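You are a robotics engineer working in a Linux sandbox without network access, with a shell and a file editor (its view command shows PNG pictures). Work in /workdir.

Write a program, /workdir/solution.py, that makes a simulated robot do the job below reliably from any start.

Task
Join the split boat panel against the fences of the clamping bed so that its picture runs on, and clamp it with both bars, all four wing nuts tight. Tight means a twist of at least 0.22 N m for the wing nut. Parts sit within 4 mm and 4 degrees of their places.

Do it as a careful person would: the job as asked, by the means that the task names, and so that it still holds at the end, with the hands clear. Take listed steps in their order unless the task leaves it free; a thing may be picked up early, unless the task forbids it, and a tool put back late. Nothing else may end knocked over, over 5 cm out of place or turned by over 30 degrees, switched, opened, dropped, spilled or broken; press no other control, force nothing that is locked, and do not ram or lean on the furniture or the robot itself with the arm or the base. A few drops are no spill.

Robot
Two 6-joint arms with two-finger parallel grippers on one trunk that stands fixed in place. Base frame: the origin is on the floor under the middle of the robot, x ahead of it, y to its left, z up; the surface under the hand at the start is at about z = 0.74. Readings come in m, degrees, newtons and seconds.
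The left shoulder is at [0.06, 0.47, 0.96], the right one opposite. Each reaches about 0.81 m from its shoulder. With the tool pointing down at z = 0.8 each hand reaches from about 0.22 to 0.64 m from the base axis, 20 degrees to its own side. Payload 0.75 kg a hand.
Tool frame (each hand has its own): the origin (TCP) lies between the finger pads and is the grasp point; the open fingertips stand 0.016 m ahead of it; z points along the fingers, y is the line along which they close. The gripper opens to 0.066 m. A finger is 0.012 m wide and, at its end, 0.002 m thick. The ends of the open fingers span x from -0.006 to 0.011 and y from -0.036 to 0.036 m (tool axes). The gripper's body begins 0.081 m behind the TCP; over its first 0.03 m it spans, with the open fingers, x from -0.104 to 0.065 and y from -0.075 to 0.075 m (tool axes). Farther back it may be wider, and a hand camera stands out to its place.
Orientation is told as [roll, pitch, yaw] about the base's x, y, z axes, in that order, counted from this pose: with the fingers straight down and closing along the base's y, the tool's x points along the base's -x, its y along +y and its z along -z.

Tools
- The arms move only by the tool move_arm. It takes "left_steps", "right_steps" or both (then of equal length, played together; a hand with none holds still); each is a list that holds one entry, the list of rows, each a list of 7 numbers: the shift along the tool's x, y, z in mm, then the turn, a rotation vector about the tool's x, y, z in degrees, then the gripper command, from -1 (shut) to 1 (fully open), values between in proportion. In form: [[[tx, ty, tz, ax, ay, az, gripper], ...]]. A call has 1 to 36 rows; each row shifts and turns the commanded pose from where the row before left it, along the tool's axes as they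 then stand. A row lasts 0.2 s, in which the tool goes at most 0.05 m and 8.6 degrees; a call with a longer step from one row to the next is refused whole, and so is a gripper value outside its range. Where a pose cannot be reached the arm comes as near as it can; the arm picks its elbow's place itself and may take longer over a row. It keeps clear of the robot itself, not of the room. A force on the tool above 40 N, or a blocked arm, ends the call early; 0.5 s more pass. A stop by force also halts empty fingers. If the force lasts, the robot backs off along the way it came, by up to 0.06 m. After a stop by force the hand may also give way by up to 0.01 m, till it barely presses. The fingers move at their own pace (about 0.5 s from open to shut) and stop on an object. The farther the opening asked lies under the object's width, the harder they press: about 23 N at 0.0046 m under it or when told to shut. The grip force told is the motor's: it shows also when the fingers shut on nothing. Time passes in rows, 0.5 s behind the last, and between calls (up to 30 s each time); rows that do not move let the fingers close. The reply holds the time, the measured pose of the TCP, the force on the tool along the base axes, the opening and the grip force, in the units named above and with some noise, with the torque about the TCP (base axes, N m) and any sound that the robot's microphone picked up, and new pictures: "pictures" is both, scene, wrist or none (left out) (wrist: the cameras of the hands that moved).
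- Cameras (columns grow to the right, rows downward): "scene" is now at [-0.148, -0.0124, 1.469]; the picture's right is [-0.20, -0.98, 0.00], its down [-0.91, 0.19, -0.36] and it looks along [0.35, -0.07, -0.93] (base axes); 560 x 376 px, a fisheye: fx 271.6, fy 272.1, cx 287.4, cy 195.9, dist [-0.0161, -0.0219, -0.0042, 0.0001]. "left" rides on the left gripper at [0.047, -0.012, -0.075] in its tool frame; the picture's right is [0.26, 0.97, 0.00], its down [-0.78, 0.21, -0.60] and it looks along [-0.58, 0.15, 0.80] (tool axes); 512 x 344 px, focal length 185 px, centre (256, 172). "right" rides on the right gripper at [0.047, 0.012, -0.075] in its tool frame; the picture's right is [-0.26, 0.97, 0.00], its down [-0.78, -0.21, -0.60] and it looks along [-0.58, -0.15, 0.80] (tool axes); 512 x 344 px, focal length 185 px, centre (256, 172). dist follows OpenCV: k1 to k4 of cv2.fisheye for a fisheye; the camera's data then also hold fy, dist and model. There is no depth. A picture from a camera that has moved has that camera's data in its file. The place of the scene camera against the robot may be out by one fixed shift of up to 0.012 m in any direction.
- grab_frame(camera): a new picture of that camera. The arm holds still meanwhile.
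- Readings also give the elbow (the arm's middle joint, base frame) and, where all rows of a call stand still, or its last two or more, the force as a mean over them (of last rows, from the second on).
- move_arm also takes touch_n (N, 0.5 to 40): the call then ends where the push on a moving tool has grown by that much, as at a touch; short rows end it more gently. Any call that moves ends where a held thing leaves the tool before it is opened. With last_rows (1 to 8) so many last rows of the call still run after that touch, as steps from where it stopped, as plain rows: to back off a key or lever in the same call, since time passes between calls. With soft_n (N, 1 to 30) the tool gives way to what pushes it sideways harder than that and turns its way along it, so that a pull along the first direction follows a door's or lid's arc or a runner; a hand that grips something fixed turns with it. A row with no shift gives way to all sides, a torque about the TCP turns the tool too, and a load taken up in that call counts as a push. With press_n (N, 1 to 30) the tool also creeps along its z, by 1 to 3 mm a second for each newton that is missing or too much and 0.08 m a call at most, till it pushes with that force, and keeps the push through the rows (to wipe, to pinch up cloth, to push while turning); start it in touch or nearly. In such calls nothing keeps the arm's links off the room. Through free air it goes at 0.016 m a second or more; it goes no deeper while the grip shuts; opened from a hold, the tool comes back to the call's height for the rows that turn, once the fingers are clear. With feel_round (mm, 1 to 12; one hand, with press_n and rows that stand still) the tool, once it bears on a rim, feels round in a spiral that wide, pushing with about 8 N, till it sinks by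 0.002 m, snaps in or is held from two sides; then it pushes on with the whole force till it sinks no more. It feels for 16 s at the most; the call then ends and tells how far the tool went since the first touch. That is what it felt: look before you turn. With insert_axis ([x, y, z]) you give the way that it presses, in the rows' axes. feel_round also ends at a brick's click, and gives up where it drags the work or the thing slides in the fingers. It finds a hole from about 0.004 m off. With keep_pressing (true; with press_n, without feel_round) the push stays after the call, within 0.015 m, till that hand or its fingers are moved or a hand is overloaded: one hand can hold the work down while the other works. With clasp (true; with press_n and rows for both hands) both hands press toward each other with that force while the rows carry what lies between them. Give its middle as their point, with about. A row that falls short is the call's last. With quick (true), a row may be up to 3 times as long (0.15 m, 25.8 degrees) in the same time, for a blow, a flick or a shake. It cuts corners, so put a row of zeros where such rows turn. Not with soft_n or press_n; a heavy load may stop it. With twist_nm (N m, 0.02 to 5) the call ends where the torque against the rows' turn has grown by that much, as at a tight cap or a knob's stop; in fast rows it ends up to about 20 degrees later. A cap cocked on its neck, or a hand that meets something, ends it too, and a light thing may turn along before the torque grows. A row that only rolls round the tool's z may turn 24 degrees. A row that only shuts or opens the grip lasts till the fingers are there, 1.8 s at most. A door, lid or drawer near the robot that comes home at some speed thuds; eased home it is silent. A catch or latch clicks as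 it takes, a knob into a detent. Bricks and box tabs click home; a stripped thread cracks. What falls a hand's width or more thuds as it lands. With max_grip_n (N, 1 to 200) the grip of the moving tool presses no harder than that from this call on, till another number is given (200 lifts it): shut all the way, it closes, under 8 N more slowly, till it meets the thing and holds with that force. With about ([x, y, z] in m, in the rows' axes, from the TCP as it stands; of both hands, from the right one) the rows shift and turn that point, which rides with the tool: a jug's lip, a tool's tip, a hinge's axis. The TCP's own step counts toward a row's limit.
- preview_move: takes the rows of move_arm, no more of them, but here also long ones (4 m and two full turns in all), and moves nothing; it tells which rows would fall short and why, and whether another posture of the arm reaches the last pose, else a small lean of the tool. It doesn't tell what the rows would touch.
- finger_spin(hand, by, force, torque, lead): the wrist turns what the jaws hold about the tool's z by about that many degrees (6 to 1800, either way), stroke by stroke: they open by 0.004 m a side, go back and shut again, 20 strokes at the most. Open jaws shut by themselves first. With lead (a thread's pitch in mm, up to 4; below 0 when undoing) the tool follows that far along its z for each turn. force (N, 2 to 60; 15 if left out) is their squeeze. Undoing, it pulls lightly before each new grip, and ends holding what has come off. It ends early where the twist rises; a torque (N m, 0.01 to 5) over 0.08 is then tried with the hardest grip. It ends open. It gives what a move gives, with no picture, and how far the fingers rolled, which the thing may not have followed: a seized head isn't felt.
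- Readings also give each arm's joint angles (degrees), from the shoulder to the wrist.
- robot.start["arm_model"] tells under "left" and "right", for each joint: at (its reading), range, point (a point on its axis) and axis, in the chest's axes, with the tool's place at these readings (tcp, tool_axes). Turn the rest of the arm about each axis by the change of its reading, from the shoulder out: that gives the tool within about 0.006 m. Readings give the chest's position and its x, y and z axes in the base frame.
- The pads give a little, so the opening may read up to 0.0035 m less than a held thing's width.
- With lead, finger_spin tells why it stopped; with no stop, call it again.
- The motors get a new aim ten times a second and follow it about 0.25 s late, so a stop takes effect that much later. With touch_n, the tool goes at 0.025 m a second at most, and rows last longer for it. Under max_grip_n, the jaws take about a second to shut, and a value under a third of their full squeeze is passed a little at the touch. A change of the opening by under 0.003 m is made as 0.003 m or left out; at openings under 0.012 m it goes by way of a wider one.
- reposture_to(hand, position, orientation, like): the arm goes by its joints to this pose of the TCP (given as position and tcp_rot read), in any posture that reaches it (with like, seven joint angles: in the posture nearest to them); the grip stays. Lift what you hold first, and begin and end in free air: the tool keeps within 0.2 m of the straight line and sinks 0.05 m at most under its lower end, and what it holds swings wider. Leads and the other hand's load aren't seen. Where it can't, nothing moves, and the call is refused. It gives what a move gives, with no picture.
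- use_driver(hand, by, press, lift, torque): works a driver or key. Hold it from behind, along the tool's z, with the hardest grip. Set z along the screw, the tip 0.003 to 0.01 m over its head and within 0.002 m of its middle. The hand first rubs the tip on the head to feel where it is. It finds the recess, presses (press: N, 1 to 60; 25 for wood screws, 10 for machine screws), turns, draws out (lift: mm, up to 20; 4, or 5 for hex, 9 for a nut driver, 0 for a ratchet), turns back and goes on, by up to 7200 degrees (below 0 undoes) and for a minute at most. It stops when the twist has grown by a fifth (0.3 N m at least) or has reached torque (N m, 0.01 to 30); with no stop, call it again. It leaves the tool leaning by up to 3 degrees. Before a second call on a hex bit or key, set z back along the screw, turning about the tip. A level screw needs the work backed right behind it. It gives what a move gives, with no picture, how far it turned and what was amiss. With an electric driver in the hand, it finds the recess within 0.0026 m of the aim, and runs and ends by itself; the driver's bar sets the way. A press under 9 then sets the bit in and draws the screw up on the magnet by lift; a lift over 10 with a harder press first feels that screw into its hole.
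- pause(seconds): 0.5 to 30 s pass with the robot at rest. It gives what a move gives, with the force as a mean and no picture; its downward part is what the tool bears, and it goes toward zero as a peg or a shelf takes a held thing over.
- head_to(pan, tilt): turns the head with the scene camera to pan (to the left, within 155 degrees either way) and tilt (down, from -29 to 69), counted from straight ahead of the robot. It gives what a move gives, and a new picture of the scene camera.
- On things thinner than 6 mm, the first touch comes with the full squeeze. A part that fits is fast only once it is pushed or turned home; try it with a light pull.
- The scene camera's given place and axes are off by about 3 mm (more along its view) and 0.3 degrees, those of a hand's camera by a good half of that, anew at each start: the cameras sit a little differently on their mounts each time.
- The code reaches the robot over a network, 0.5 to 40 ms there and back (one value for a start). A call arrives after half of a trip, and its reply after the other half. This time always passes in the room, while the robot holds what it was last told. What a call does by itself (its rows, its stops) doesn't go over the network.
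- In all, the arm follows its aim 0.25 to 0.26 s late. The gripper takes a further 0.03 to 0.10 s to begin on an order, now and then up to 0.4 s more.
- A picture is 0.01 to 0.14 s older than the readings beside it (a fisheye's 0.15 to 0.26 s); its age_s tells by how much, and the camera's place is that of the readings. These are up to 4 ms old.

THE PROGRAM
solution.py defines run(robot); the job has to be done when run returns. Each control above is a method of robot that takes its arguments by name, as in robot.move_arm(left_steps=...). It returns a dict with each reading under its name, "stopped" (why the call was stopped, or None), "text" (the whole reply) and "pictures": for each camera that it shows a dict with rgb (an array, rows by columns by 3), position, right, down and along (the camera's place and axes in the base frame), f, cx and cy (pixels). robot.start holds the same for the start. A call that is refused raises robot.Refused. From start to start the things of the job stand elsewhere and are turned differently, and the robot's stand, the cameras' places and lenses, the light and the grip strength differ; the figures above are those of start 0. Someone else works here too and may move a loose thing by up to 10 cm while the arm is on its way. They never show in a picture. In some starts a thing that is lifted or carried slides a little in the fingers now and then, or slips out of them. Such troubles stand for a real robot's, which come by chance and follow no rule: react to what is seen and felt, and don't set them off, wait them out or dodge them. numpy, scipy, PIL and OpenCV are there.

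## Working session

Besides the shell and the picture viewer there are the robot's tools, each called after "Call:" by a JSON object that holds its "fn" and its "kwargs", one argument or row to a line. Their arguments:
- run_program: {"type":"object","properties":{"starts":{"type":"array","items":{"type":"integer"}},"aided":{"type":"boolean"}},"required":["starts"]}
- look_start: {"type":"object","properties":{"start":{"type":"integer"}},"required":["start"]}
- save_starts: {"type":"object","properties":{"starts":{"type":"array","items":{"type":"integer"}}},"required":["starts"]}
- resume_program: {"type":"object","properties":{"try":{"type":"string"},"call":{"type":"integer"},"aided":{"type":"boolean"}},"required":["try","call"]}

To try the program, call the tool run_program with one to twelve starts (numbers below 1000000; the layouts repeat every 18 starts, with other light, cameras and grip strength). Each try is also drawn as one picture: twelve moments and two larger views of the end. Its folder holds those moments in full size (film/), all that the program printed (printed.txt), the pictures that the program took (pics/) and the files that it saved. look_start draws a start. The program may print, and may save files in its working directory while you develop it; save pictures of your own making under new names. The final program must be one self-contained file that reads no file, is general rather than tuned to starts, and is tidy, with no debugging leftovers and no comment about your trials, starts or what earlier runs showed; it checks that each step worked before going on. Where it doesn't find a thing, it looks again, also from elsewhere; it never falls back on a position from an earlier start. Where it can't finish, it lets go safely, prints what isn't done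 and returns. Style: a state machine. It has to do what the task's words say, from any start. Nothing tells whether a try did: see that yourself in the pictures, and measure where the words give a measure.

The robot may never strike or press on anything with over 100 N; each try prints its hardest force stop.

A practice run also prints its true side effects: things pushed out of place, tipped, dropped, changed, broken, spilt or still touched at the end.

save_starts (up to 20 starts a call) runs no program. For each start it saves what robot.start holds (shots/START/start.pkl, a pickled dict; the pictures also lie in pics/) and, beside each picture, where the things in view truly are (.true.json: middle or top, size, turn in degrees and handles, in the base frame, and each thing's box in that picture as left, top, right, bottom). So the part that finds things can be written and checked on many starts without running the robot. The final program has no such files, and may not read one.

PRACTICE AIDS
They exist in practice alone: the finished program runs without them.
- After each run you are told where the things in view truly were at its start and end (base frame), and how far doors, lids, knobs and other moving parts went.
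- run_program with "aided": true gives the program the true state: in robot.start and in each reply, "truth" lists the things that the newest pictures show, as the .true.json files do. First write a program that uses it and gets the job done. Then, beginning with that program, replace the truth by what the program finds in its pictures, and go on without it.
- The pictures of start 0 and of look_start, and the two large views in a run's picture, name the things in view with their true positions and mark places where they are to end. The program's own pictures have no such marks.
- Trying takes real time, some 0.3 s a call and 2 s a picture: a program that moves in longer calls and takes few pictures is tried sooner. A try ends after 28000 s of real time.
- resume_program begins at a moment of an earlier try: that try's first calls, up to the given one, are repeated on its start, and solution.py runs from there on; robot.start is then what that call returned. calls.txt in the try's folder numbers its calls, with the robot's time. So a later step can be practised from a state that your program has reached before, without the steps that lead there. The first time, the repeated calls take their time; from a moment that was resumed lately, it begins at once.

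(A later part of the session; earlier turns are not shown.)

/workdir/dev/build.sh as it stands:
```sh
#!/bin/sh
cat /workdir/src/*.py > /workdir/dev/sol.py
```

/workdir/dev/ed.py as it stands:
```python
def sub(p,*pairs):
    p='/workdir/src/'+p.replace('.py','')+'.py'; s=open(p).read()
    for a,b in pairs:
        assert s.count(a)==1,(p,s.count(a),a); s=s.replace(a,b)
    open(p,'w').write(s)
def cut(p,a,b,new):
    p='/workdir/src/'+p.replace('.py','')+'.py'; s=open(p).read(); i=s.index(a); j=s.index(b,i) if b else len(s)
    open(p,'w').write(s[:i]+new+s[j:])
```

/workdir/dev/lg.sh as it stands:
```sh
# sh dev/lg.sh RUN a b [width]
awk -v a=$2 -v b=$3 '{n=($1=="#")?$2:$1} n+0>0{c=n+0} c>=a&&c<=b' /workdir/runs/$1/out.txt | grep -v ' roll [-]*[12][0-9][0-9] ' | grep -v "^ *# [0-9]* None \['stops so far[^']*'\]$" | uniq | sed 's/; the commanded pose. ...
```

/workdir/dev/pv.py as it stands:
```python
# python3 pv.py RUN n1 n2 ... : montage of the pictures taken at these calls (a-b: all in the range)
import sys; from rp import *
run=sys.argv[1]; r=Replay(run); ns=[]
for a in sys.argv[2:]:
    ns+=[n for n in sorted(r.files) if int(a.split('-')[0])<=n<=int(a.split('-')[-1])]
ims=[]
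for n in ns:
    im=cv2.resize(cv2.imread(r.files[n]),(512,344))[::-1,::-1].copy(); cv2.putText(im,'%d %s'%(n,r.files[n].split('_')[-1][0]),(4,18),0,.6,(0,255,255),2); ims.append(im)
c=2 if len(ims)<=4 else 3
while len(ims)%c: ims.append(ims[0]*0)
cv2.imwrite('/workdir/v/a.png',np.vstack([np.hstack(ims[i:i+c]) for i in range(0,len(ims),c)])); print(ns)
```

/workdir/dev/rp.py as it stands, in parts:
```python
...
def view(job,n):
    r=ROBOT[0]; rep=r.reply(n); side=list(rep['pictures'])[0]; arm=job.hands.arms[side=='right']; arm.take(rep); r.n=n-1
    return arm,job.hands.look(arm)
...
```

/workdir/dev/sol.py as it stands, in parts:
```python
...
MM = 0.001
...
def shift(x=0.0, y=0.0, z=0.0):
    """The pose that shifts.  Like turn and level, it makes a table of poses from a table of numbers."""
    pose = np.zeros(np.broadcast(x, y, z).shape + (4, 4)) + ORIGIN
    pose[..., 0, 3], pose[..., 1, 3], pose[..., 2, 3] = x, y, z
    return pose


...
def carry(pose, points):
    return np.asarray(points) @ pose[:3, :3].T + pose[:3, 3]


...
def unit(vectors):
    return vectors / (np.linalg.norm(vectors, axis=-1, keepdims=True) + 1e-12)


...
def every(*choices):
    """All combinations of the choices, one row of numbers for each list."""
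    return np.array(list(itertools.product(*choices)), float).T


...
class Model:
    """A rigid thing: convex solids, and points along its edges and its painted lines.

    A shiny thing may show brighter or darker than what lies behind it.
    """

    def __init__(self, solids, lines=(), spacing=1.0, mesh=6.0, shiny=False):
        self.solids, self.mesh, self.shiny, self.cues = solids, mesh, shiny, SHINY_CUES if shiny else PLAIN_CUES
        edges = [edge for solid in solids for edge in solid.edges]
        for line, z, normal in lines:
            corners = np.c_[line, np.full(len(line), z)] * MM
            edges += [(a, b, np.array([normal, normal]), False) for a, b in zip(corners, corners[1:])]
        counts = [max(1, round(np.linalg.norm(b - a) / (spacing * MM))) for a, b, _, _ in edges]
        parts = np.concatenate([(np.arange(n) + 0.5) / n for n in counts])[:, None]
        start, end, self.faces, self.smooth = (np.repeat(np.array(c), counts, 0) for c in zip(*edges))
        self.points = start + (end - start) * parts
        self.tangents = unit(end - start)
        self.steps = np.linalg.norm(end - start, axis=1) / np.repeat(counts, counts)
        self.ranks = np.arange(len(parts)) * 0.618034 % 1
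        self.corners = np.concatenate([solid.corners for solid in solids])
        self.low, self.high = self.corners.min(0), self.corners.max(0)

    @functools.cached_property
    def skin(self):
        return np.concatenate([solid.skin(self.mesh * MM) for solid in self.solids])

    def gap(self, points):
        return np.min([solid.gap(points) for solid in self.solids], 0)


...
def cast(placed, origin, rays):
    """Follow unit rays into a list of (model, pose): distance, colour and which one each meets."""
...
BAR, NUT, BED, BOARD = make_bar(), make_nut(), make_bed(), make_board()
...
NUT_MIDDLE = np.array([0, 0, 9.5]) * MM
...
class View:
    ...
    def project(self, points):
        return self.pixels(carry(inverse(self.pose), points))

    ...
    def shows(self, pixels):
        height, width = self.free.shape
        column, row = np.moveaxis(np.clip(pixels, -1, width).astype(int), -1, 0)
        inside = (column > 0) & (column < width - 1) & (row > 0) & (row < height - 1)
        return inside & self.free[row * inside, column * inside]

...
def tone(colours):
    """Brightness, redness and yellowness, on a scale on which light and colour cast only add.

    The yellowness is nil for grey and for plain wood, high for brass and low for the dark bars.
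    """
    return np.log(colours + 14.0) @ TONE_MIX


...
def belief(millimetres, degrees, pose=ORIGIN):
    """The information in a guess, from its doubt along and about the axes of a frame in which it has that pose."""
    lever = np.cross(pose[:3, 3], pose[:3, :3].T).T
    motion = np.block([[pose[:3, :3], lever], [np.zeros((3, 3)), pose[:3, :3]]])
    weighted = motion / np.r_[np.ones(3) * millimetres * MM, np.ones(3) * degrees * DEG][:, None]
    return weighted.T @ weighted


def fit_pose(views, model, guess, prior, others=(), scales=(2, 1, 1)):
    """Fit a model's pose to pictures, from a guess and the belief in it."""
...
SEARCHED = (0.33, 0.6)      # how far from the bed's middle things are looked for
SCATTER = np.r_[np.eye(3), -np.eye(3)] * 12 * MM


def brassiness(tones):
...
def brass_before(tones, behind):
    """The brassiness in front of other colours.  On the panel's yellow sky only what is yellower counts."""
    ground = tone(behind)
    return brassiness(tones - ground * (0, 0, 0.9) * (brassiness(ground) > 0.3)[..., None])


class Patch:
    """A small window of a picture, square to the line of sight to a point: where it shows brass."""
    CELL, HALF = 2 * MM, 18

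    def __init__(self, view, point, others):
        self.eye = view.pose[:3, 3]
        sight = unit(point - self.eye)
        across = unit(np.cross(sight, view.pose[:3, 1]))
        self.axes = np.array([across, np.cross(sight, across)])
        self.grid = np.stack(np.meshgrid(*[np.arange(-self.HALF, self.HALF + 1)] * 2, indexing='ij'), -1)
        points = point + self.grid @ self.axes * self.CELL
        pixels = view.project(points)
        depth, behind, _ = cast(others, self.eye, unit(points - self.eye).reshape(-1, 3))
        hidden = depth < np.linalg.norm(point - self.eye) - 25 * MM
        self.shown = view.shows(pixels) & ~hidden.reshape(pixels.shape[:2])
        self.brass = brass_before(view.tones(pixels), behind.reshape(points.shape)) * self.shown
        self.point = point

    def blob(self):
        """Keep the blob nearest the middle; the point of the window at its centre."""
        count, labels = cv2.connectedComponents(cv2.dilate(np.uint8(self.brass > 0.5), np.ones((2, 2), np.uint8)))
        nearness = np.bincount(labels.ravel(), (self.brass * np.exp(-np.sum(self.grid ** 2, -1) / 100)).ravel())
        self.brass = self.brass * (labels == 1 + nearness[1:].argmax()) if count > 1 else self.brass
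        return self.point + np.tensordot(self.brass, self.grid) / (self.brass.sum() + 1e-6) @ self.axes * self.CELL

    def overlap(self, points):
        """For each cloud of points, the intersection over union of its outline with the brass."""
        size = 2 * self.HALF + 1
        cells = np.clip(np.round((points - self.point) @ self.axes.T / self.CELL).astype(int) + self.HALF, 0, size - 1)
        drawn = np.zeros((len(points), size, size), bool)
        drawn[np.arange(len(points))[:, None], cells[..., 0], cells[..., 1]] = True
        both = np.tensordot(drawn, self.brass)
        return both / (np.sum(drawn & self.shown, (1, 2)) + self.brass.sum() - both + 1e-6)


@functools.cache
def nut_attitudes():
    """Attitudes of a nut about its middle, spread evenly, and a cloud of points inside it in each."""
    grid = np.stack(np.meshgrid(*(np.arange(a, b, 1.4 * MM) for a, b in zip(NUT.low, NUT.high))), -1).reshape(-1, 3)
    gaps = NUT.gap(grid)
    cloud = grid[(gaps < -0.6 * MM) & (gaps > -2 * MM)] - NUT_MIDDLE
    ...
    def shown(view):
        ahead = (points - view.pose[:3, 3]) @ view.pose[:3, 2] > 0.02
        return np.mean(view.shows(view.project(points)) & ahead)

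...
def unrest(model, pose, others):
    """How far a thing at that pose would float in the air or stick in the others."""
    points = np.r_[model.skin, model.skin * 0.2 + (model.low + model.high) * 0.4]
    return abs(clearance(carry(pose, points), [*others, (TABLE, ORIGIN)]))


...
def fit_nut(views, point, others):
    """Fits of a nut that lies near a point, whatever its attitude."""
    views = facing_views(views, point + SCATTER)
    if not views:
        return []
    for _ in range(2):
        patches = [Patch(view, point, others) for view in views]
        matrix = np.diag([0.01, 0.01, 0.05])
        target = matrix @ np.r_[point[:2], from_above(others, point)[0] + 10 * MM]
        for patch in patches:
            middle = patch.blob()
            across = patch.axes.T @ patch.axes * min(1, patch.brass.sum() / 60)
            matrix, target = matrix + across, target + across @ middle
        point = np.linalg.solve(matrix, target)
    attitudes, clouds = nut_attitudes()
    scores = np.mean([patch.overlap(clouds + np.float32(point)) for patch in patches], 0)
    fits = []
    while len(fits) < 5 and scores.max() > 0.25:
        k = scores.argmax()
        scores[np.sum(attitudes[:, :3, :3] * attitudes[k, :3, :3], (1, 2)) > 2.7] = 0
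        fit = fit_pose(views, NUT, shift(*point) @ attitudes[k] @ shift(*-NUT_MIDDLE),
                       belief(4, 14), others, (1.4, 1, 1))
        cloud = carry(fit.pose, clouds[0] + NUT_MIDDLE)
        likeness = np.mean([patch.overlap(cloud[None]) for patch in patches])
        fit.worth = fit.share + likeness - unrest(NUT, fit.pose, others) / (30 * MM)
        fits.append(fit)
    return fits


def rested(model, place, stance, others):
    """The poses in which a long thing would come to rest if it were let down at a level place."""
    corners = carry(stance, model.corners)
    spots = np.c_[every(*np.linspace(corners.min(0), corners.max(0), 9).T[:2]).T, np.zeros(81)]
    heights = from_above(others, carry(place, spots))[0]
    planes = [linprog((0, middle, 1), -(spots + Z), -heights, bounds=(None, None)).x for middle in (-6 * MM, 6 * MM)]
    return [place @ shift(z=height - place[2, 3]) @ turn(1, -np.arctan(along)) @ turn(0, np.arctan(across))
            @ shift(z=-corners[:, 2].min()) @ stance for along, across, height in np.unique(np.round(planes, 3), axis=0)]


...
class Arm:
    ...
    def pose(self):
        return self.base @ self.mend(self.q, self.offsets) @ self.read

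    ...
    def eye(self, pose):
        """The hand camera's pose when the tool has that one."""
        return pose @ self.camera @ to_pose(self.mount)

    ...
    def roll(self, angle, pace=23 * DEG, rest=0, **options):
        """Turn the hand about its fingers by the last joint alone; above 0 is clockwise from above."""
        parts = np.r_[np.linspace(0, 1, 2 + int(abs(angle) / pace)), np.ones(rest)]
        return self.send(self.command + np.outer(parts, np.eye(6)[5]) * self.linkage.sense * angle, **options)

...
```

View /workdir/v/a.png

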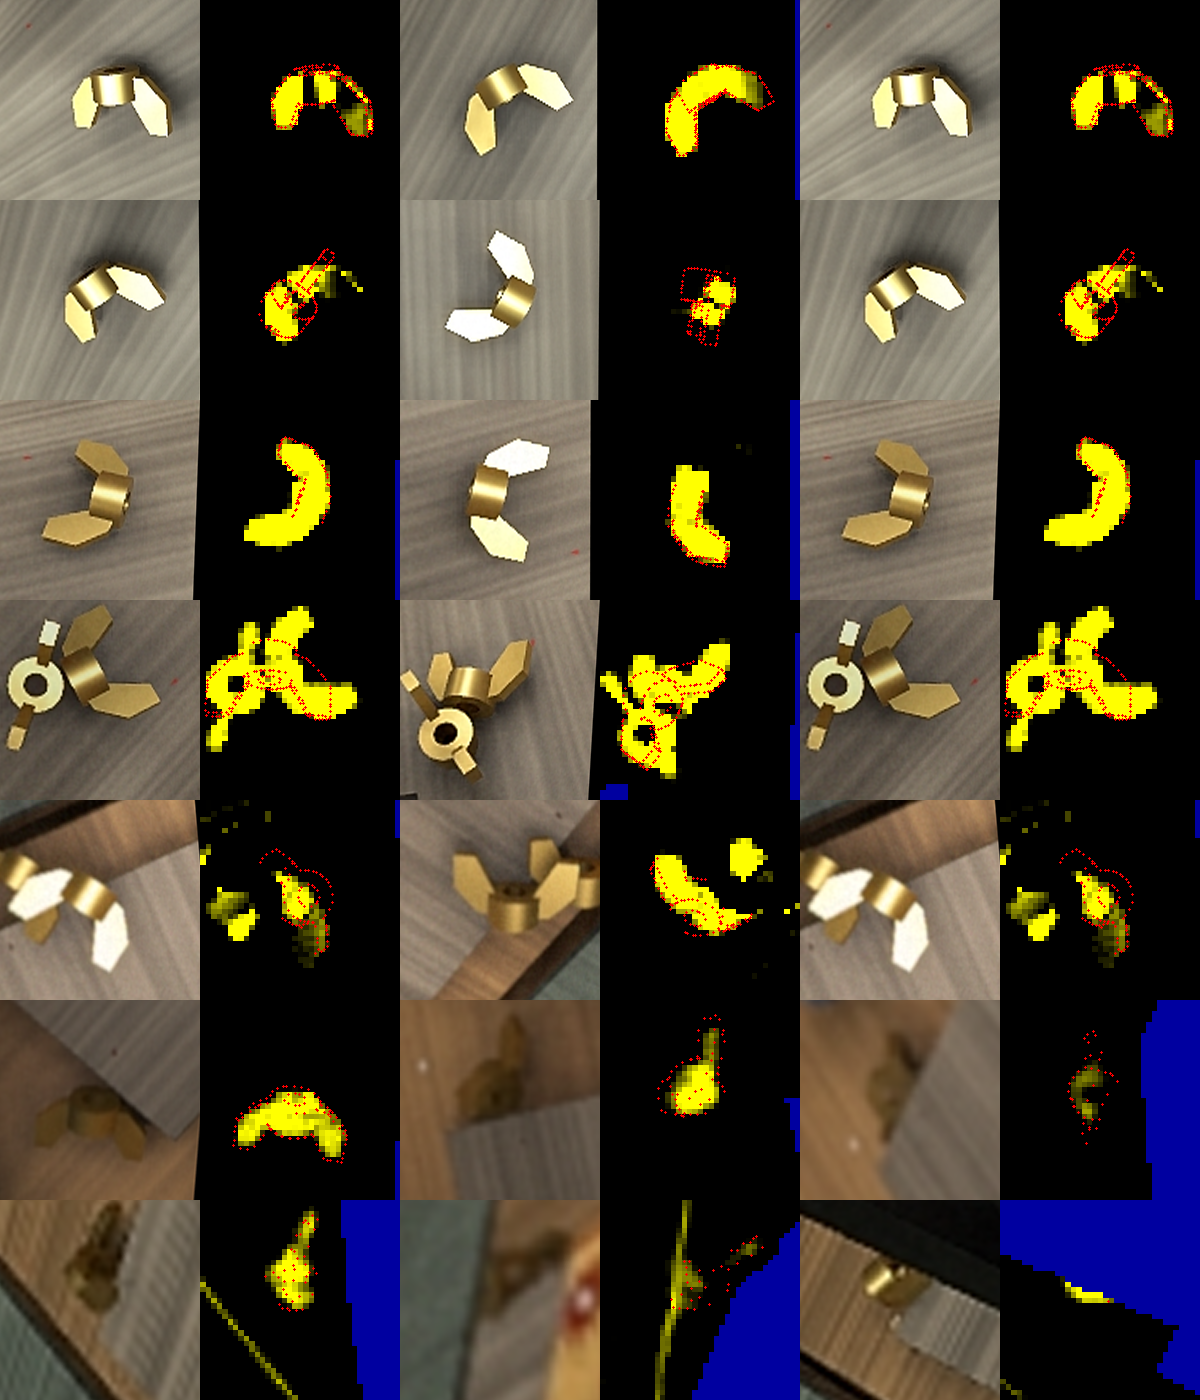

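```bash
cd /workdir/dev; cat > /tmp/e.py <<'E'
from ed import *
cut('34_find','class Patch:','@functools.cache','''class Patch:
    """A small window of a picture, square to the line of sight to a point: where it shows brass or glare."""
    CELL, HALF = 2 * MM, 20

    def __init__(self, view, point, others):
        self.eye = view.pose[:3, 3]
        sight = unit(point - self.eye)
        across = unit(np.cross(sight, view.pose[:3, 1]))
        self.axes = np.array([across, np.cross(sight, across)])
        self.grid = np.stack(np.meshgrid(*[np.arange(-self.HALF, self.HALF + 1)] * 2, indexing='ij'), -1)
        points = point + self.grid @ self.axes * self.CELL
        pixels = view.project(points)
        depth, behind, which = cast(others, self.eye, unit(points - self.eye).reshape(-1, 3))
        hidden = depth < np.linalg.norm(point - self.eye) - 25 * MM
        hidden |= np.isin(which, [k for k, (model, _) in enumerate(others) if model is NUT])
        self.shown = view.shows(pixels) & ~hidden.reshape(pixels.shape[:2])
        tones, behind = view.tones(pixels), behind.reshape(points.shape)
        glare = (tones[..., 0] - np.maximum(tone(behind)[..., 0], 4.72) - 0.38) / 0.1
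        self.brass = np.maximum(brass_before(tones, behind), glare.clip(0, 1)) * self.shown
        self.point = point

    def blob(self):
        """Keep the blob nearest the middle; the point of the window at its centre."""
        count, labels = cv2.connectedComponents(cv2.dilate(np.uint8(self.brass > 0.5), np.ones((2, 2), np.uint8)))
        nearness = np.bincount(labels.ravel(), (self.brass * np.exp(-np.sum(self.grid ** 2, -1) / 100)).ravel())
        self.brass = self.brass * (labels == 1 + nearness[1:].argmax()) if count > 1 else self.brass
        return self.point + np.tensordot(self.brass, self.grid) / (self.brass.sum() + 1e-6) @ self.axes * self.CELL

    def cells(self, offsets):
        return np.round(offsets @ np.float32(self.axes.T / self.CELL)).astype(np.int16)

    def overlap(self, clouds, offsets):
        """For each cloud of points at each offset from the middle: its outline's intersection over union with the brass."""
        cells = np.clip(self.cells(clouds), -self.HALF, self.HALF) + self.HALF
        drawn = np.zeros((len(clouds), *self.shown.shape), np.float32)
        drawn[np.arange(len(clouds))[:, None], cells[..., 0], cells[..., 1]] = 1
        both, area = (np.tensordot(drawn, np.stack([np.roll(layer, -step, (0, 1)) for step in self.cells(offsets)], -1))
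                      for layer in np.float32([self.brass, self.shown]))
        return both / (area + self.brass.sum() - both + 1e-3)


''')
cut('34_find','''    attitudes, clouds = nut_attitudes()
''','def rested','''    attitudes, clouds = nut_attitudes()
    middles = point + NUT_OFFSETS
    scores = np.mean([patch.overlap(clouds, middles - patch.point) for patch in patches], 0)
    fits = []
    while len(fits) < (4 if any(fit.worth > 1.3 for fit in fits) else 12) and scores.max() > 0.25:
        k, m = np.unravel_index(scores.argmax(), scores.shape)
        alike = np.sum(attitudes[:, :3, :3] * attitudes[k, :3, :3], 1)
        scores[np.ix_(np.abs(alike[:, :2].sum(1)) + alike[:, 2] > 2.7, np.linalg.norm(middles - middles[m], axis=1) < 8 * MM)] = 0
        fit = fit_pose(views, NUT, shift(*middles[m]) @ attitudes[k] @ shift(*-NUT_MIDDLE),
                       belief(4, 14), others, (1.4, 1, 1))
        middle, cloud = carry(fit.pose, [NUT_MIDDLE]), clouds[:1] @ fit.pose[:3, :3].T
        likeness = np.mean([patch.overlap(cloud, middle - patch.point) for patch in patches])
        fit.worth = fit.share + likeness - unrest(NUT, fit.pose, others) / (30 * MM)
        fits.append(fit)
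    return fits


''')
sub('34_find',("SCATTER = np.r_[np.eye(3), -np.eye(3)] * 12 * MM\n","SCATTER = np.r_[np.eye(3), -np.eye(3)] * 12 * MM\nNUT_OFFSETS = every(range(-15, 16, 3), range(-15, 16, 3), (-6, -3, 0, 3, 6)).T * MM     # from the centre of a blob of brass\n"))
E
python3 - < /tmp/e.py; sh build.sh; python3 ntest.py '*' first > /tmp/o1 2>&1 & python3 ntest.py '*' close > /tmp/o2 2>&1; wait; cat /tmp/o1 /tmp/o2
```

```text
046_start102 65 28 miss 3 1 7 w0.98 s0.59 [103. 359.  11.]
048_start106 64 28 miss 4 1 4 w0.98 s0.65 [  39. -415.   -8.]
048_start97 64 28 miss 2 6 13 w0.80 s0.46 [ 136. -389.   -4.]
ok 69 bad 0 miss 3 cpu 76 [[1.03 1.17 1.35 1.55]
 [0.58 0.61 0.75 0.83]]
046_start102 718 3 miss 309 24 99 None [104. 359.  12.]
046_start102 747 3 miss 309 24 99 None [104. 359.  12.]
046_start94 641 2 BAD  8 1 0 w1.56 s0.80 [ -93. -409.    3.]
046_start96 635 2 miss 49 35 14 w1.16 s0.44 [  16. -402.   11.]
048_start103 306 2 BAD  7 0 1 w1.55 s0.83 [104. 367.   7.]
048_start107 342 3 miss 18 64 50 w0.76 s0.57 [206. 394.   4.]
048_start96 344 2 BAD  7 0 0 w1.50 s0.75 [ 47. 418.  -1.]
048_start96 466 2 BAD  10 0 0 w1.31 s0.87 [ -5. 322.  10.]
048_start96 493 3 BAD  10 0 0 w1.30 s0.83 [ -5. 321.   9.]
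048_start96 521 3 BAD  10 0 1 w1.30 s0.84 [ -5. 322.   9.]
048_start96 542 10 BAD  9 0 0 w1.19 s0.70 [ -5. 322.   9.]
048_start96 571 10 BAD  10 0 1 w1.30 s0.84 [ -4. 321.   9.]
ok 171 bad 8 miss 4 cpu 89 [[1.07 1.45 1.57 1.62]
 [0.65 0.75 0.83 0.88]]
```

```bash
cd /workdir/dev; sh lg.sh 048_start107 305 375 230 | grep -v 'settle\|register\|piece'; sh lg.sh 046_start102 700 750 200 | grep -v 'settle\|register\|piece'; python3 pv.py 048_start107 318-350 | tail -1
```

```text
 310 512 track clamping bar (55.4,-0.0,49.9|90.3/0.3) s0.91 n145 TRUE (-55,-1,50|90/0) (56,-1,50|-90/0)
 315 521 identify win(-122.7,383.2,8.6|54.7/89.7)
 315 521 plan wing nut (-122.7,383.2,8.6|54.7/89.7) 10.7 l w42 39>25 (-150.0,195.0,3.8|180.0/24.0) ; r w18 0>0 (-55.0,115.0,69.0|-105.0/0.0)
 317 527 track wing nut (-122.8,382.1,9.5|55.6/90.9) s0.82 n116 TRUE (190,412,-4|147/118) (-115,375,9|55/90) (-31,-349,9|-104/90)
 324 538 grip change [ 0.18 -0.93 2.26 0.1 33.79 -1.24] s0.65 n91 w 41.0 (-145.8,192.4,36.8|-178.7/57.0) TRUE (190,412,-4|147/118) (-148,203,42|-179/22) (-31,-349,9|-104/90)
Trouble: the left arm cannot go that way.
 324 538 recover s0.65 n91
 329 549 let go (-149.1,190.8,12.0|-0.1/88.9)
 334 560 bench moved (0.3,-0.1,0.4|0.1/0.1) s0.61 n251 now [ 428.51 -137.78] [0.426, -0.141, 0.786]
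 342 574 identify win(-147.7,180.9,13.3|-0.6/118.5)
 348 583 identify win(-147.9,180.2,13.1|-1.0/117.3)
 348 583 plan wing nut (-147.9,180.2,13.1|-1.0/117.3) 15.9 l w11 27>0 (-150.0,260.0,9.3|60.0/90.0) ; l w42 40>25 (-150.0,195.0,3.8|180.0/24.0) ; r w18 0>0 (-55.0,115.0,69.0|-105.0/0.0)
 350 591 track wing nut (-148.0,180.7,13.6|-1.9/117.9) s0.94 n119 TRUE (103,-391,9|100/90) (-149,169,8|-1/118) (-31,-349,9|-104/90)
 357 600 grip change [-0.33 -0.23 -0.58 -0.2 -1.35 0.17] s0.97 n70 w 10.5 (-150.7,260.2,42.3|60.1/89.8) TRUE (103,-391,9|100/90) (-141,253,42|60/89) (-31,-349,9|-104/90)
 361 605 let go (-150.3,260.0,9.2|60.1/89.6)
 368 613 identify win(-150.4,259.7,10.1|61.1/90.9)
 368 613 plan wing nut (-150.4,259.7,10.1|61.1/90.9) 10.6 l w42 40>25 (-150.0,195.0,3.8|180.0/24.0) ; r w18 0>0 (-55.0,115.0,69.0|-105.0/0.0)
 370 618 track wing nut (-149.5,259.6,10.0|59.7/91.6) s0.81 n118 TRUE (103,-391,9|100/90) (-140,253,9|61/90) (-31,-349,9|-104/90)
 703 1242 recover s0.24 n63
 707 1253 let go (-79.5,-195.3,10.2|89.9/90.1)
 712 1259 bench moved (-0.2,0.4,0.0|0.1/0.2) s0.67 n276 now [384.2 -99.03] [0.384, -0.1, 0.786]
 718 1272 identify win(-80.0,-196.3,9.1|91.0/91.2)
 718 1272 plan wing nut (-80.0,-196.3,9.1|91.0/91.2) 11.1 r w42 41>25 (-150.0,0.0,3.8|-90.0/24.0) ; l w18 10>10 (55.0,115.0,69.0|-30.0/0.0)
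 722 1279 identify win(-79.3,-196.1,8.8|90.5/87.7)
 722 1279 plan wing nut (-79.3,-196.1,8.8|90.5/87.7) 10.9 r w42 37>25 (-150.0,0.0,3.8|-90.0/24.0) ; l w18 10>10 (55.0,115.0,69.0|-30.0/0.0)
 724 1287 track wing nut (-79.6,-195.9,9.9|91.1/89.3) s0.89 n122 TRUE (-54,-116,72|-121/0) (-57,114,72|149/0) (-66,-197,9|91/90)
Trouble: the bed is not where it should be.
 731 1300 recover s0.23 n59
 736 1313 let go (-79.4,-194.6,10.2|89.9/89.9)
 741 1320 bench moved (0.1,-0.0,0.0|-0.0/0.2) s0.66 n277 now [384.26 -99.08] [0.384, -0.1, 0.786]
 747 1332 identify win(-80.5,-195.2,9.2|90.5/90.0)
 747 1332 plan wing nut (-80.5,-195.2,9.2|90.5/90.0) 11.7 r w42 29>35 (-150.0,0.0,3.8|-90.0/24.0) ; l w18 10>10 (55.0,115.0,69.0|-30.0/0.0)
[324, 334, 338, 340, 342, 344, 346, 348, 350]
```

View /workdir/v/a.png

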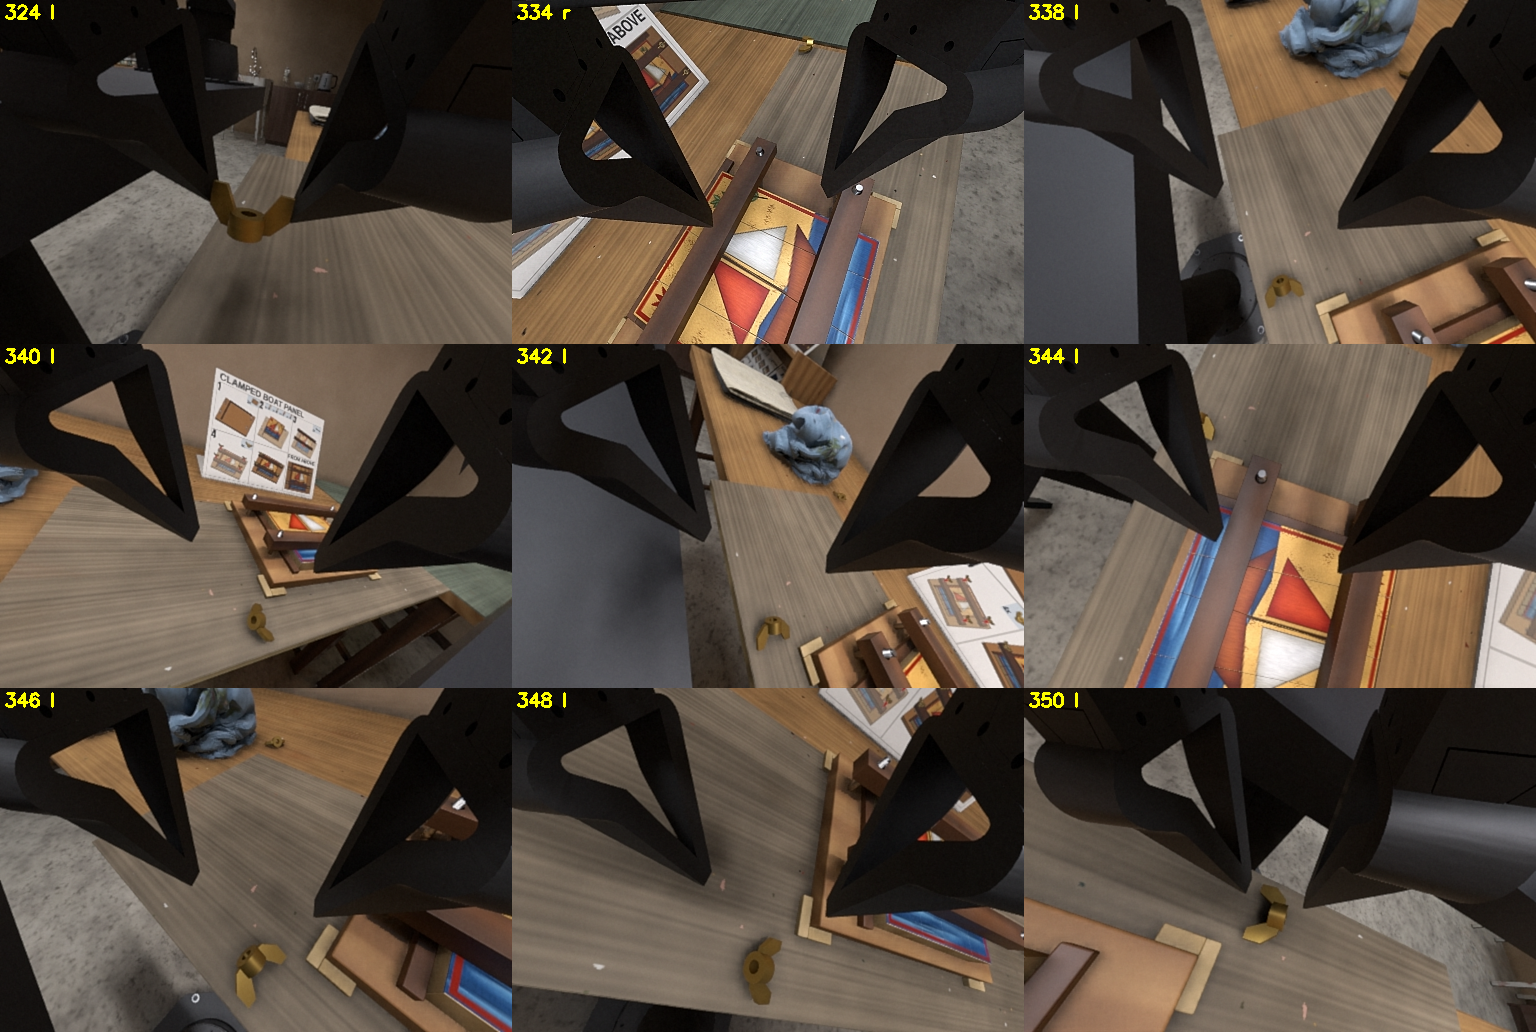

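```bash
cd /workdir/dev; sh lg.sh 048_start107 885 950 200 | grep -v 'settle\|register\|piece\| roll'; echo; sh lg.sh 048_start100 785 822 200 | grep -v 'settle\|register\|piece\| roll'; echo; sh lg.sh 048_start101 318 330 200;  echo; sh lg.sh 048_start96 88 97 200; python3 pv.py 048_start107 900-945 | tail -1
```

```text
 897 1524 hauled right [ 0.08 -1.83 -1.46] lean 0
 897 1524 bench moved (137.4,-9.8,-0.9|0.0/0.3) s0.85 n238 now [ 520.7 -138.58] [0.382, -0.139, 0.786]
 902 1529 bench moved (0.1,0.2,0.8|-0.2/0.4) s0.73 n281 now [ 520.76 -138.43] [0.519, -0.142, 0.786]
 902 1529 plan clamping bar (-55.3,4.9,50.8|90.0/1.1) 4.2 r w26 9>9 (-55.0,0.0,79.0|90.0/0.0)
 904 1533 TRACK FAILED clamping bar (-55.3,4.9,50.8|90.0/1.1) s0.85 n174 TRUE (-56,-4,50|93/0) (55,1,50|-88/0)
Trouble: the clamping bar is not where it was.
 904 1533 recover s0.85 n174
 907 1537 bench moved (-0.8,0.7,-0.1|-0.0/0.2) s0.74 n366 now [ 519.96 -137.75] [0.519, -0.142, 0.786]
 913 1544 fits (-55.1,4.2,50.2|90.1/0.3) s0.80 w0.61 (16.3,-91.1,70.0|177.7/41.0) s0.20 w0.31
 913 1544 identify cla(-55.1,4.2,50.2|90.1/0.3)
 917 1553 fits (-38.9,-54.0,85.3|89.4/165.5) s0.23 w0.48 (-55.0,15.1,88.4|90.2/4.5) s0.25 w0.46
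 917 1553 identify cla(-38.9,-54.0,85.3|89.4/14.5)
 917 1553 plan clamping bar (-38.9,-54.0,85.3|89.4/14.5) 4.4 r w26 14>0 (-55.0,0.0,79.0|-90.0/0.0)
 920 1569 TRACK FAILED clamping bar (-38.9,-54.0,85.3|89.4/14.5) s0.07 n15 TRUE (-56,-4,50|93/0) (55,1,50|-88/0)
Trouble: the clamping bar is not where it was.
 920 1569 recover s0.07 n15
 923 1572 bench moved (0.1,-0.4,0.3|0.0/0.3) s0.71 n348 now [ 520.08 -138.17] [0.519, -0.142, 0.786]
 929 1581 fits (90.2,13.5,57.6|90.7/90.2) s0.24 w0.47 (-61.6,28.1,73.0|89.9/51.4) s0.48 w0.43
 929 1581 identify cla(90.2,13.5,57.6|90.7/90.2)
 933 1593 fits (-53.9,20.9,70.7|89.4/88.5) s0.61 w0.54 (-67.8,42.7,88.6|90.0/65.9) s0.44 w0.52
 933 1593 identify cla(-53.9,20.9,70.7|89.4/88.5)
 933 1593 plan clamping bar (-53.9,20.9,70.7|89.4/88.5) 12.4 r w20 2>53 (-150.0,-240.0,15.7|90.0/144.0) ; r w26 0>0 (-55.0,0.0,79.0|-90.0/0.0)
 935 1603 TRACK FAILED clamping bar (-53.9,20.9,70.7|89.4/88.5) s0.54 n157 TRUE (-56,-4,50|93/0) (55,1,50|-88/0)
Trouble: the clamping bar is not where it was.
 935 1603 recover s0.54 n157
 938 1606 bench moved (0.3,-0.4,0.8|0.0/0.4) s0.68 n278 now [ 520.41 -138.57] [0.519, -0.142, 0.786]
 944 1620 fits (-55.3,-3.8,58.1|90.6/60.1) s0.50 w0.59 (117.6,32.9,34.4|89.6/69.4) s0.48 w0.42
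 944 1620 identify cla(-55.3,-3.8,58.1|90.6/60.1)
 946 1628 track clamping bar (-54.2,-3.3,50.9|89.9/61.1) s0.51 n85 TRUE (-56,-4,50|93/0) (55,1,50|-88/0)
The panel is joined and clamped.
 947 1631 END
real 1739 cpu 153

 785 1400 bench moved (0.4,-0.0,-0.0|-1.4/0.4) s0.63 n198 now [521.27 -42.21] [0.518, -0.044, 0.786]
 785 1400 plan clamping bar (-55.5,4.2,49.5|-90.3/0.3) 4.4 r w26 10>9 (-55.0,0.0,79.0|-90.0/0.0)
 787 1403 track clamping bar (-55.8,3.8,49.2|-89.7/0.4) s0.92 n180 TRUE (-56,1,50|88/0) (55,-1,50|88/0)
Trouble: no clear way for the right arm.
 792 1409 recover s0.92 n180
 # 793 stopped in row 3 (right hand): the force on the tool passed its limit at 40 N (the readings are from after the stop)
Trouble: the right arm was held up on its way.
 793 1412 recover s0.92 n180
 794 1414 dip from [-66.99 -5.93 52.56] asked 86.1 got [-66.07 -5.16 52.7 ] F [ 17.6 19.2 -17. ] w 25.7
 794 1414 let go (-66.1,-5.7,50.6|-85.8/3.8)
 803 1432 fits (80.7,38.2,61.1|89.5/102.7) s0.25 w0.41 (80.6,38.2,61.2|89.4/102.7) s0.25 w0.39
 803 1432 identify cla(80.7,38.2,61.1|89.5/102.7)
 807 1444 fits (-60.7,-33.6,79.4|91.5/14.1) s0.58 w0.53 (-72.5,-54.7,58.6|84.2/62.5) s0.69 w0.53
 807 1444 identify cla(-60.7,-33.6,79.4|91.5/14.1)
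 807 1444 plan clamping bar (-60.7,-33.6,79.4|91.5/14.1) 4.7 r w26 16>10 (-55.0,0.0,79.0|90.0/0.0)
 810 1459 TRACK FAILED clamping bar (-60.7,-33.6,79.4|91.5/14.1) s0.26 n60 TRUE (-56,0,50|90/0) (55,0,50|90/0)
Trouble: the clamping bar is not where it was.
 810 1459 recover s0.26 n60
 813 1462 bench moved (-10.8,-6.9,0.1|1.1/0.3) s0.55 n165 now [510.32 -48.85] [0.507, -0.051, 0.786]
 819 1470 fits (-55.5,-1.0,50.7|90.2/0.4) s0.87 w1.05 (-59.6,-3.2,67.0|91.2/90.2) s0.40 w0.54
 819 1470 identify cla(-55.5,-1.0,50.7|90.2/0.4)
 821 1476 track clamping bar (-55.8,-1.3,51.0|90.0/0.8) s0.91 n267 TRUE (-56,0,50|90/0) (55,0,50|90/0)
The panel is joined and clamped.
 822 1479 END
real 1620 cpu 127

 320 550 fits (-152.5,-162.6,11.0|90.3/0.5) s0.94 w1.25 (-152.5,-162.2,7.2|91.8/90.3) s0.34 w0.65
 320 550 identify cla(-152.5,-162.6,11.0|90.3/0.5)
 320 550 plan clamping bar (-152.5,-162.6,11.0|90.3/0.5) 5.4 r w26 20>19 (55.0,0.0,79.0|-90.0/0.0)
 322 561 track clamping bar (-152.4,-162.4,10.7|90.4/0.5) s0.64 n218 TRUE (-55,1,50|89/0) (-155,-160,10|-90/0)
 323 563 settle [-0.94 0.31 0.76] 0.0
 325 565 settle [ 0.6 -0.67 -0.06] 0.3
 # 328 stopped in row 1 (right hand): the held thing left the tool
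Trouble: the right arm was held up on its way.
 328 568 recover s0.64 n218

 88 186 register [ 0.25 0.18 0.27 0.04 -0.17 -0.04] s0.72 n259
 88 186 track sun piece (-0.7,64.4,30.0|0.1/0.0) s0.64 n224 TRUE (-1,61,30|-90/0)
 88 186 plan red sail piece (-26.8,216.0,10.5|-7.9/0.4) 11.8 l w43 29>29 (-70.0,-25.0,30.0|-30.0/0.0) ; r w43 20>20 (-4.8,2.6,30.0|0.0/0.0)
 91 199 track red sail piece (-28.8,215.5,10.6|-8.6/0.8) s0.64 n252 TRUE (-26,217,10|-98/0)
 92 200 settle [-0.94 -0.19 -2.17] 0.4
 93 202 settle [-0.33 0.33 0.6 ] 0.3
 # 96 stopped in row 1 (left hand): the held thing left the tool
Trouble: the left arm was held up on its way.
 96 206 recover s0.64 n252
[902, 904, 907, 909, 911, 913, 915, 917, 920, 923, 925, 927, 929, 931, 933, 935, 938, 940, 942, 944]
```

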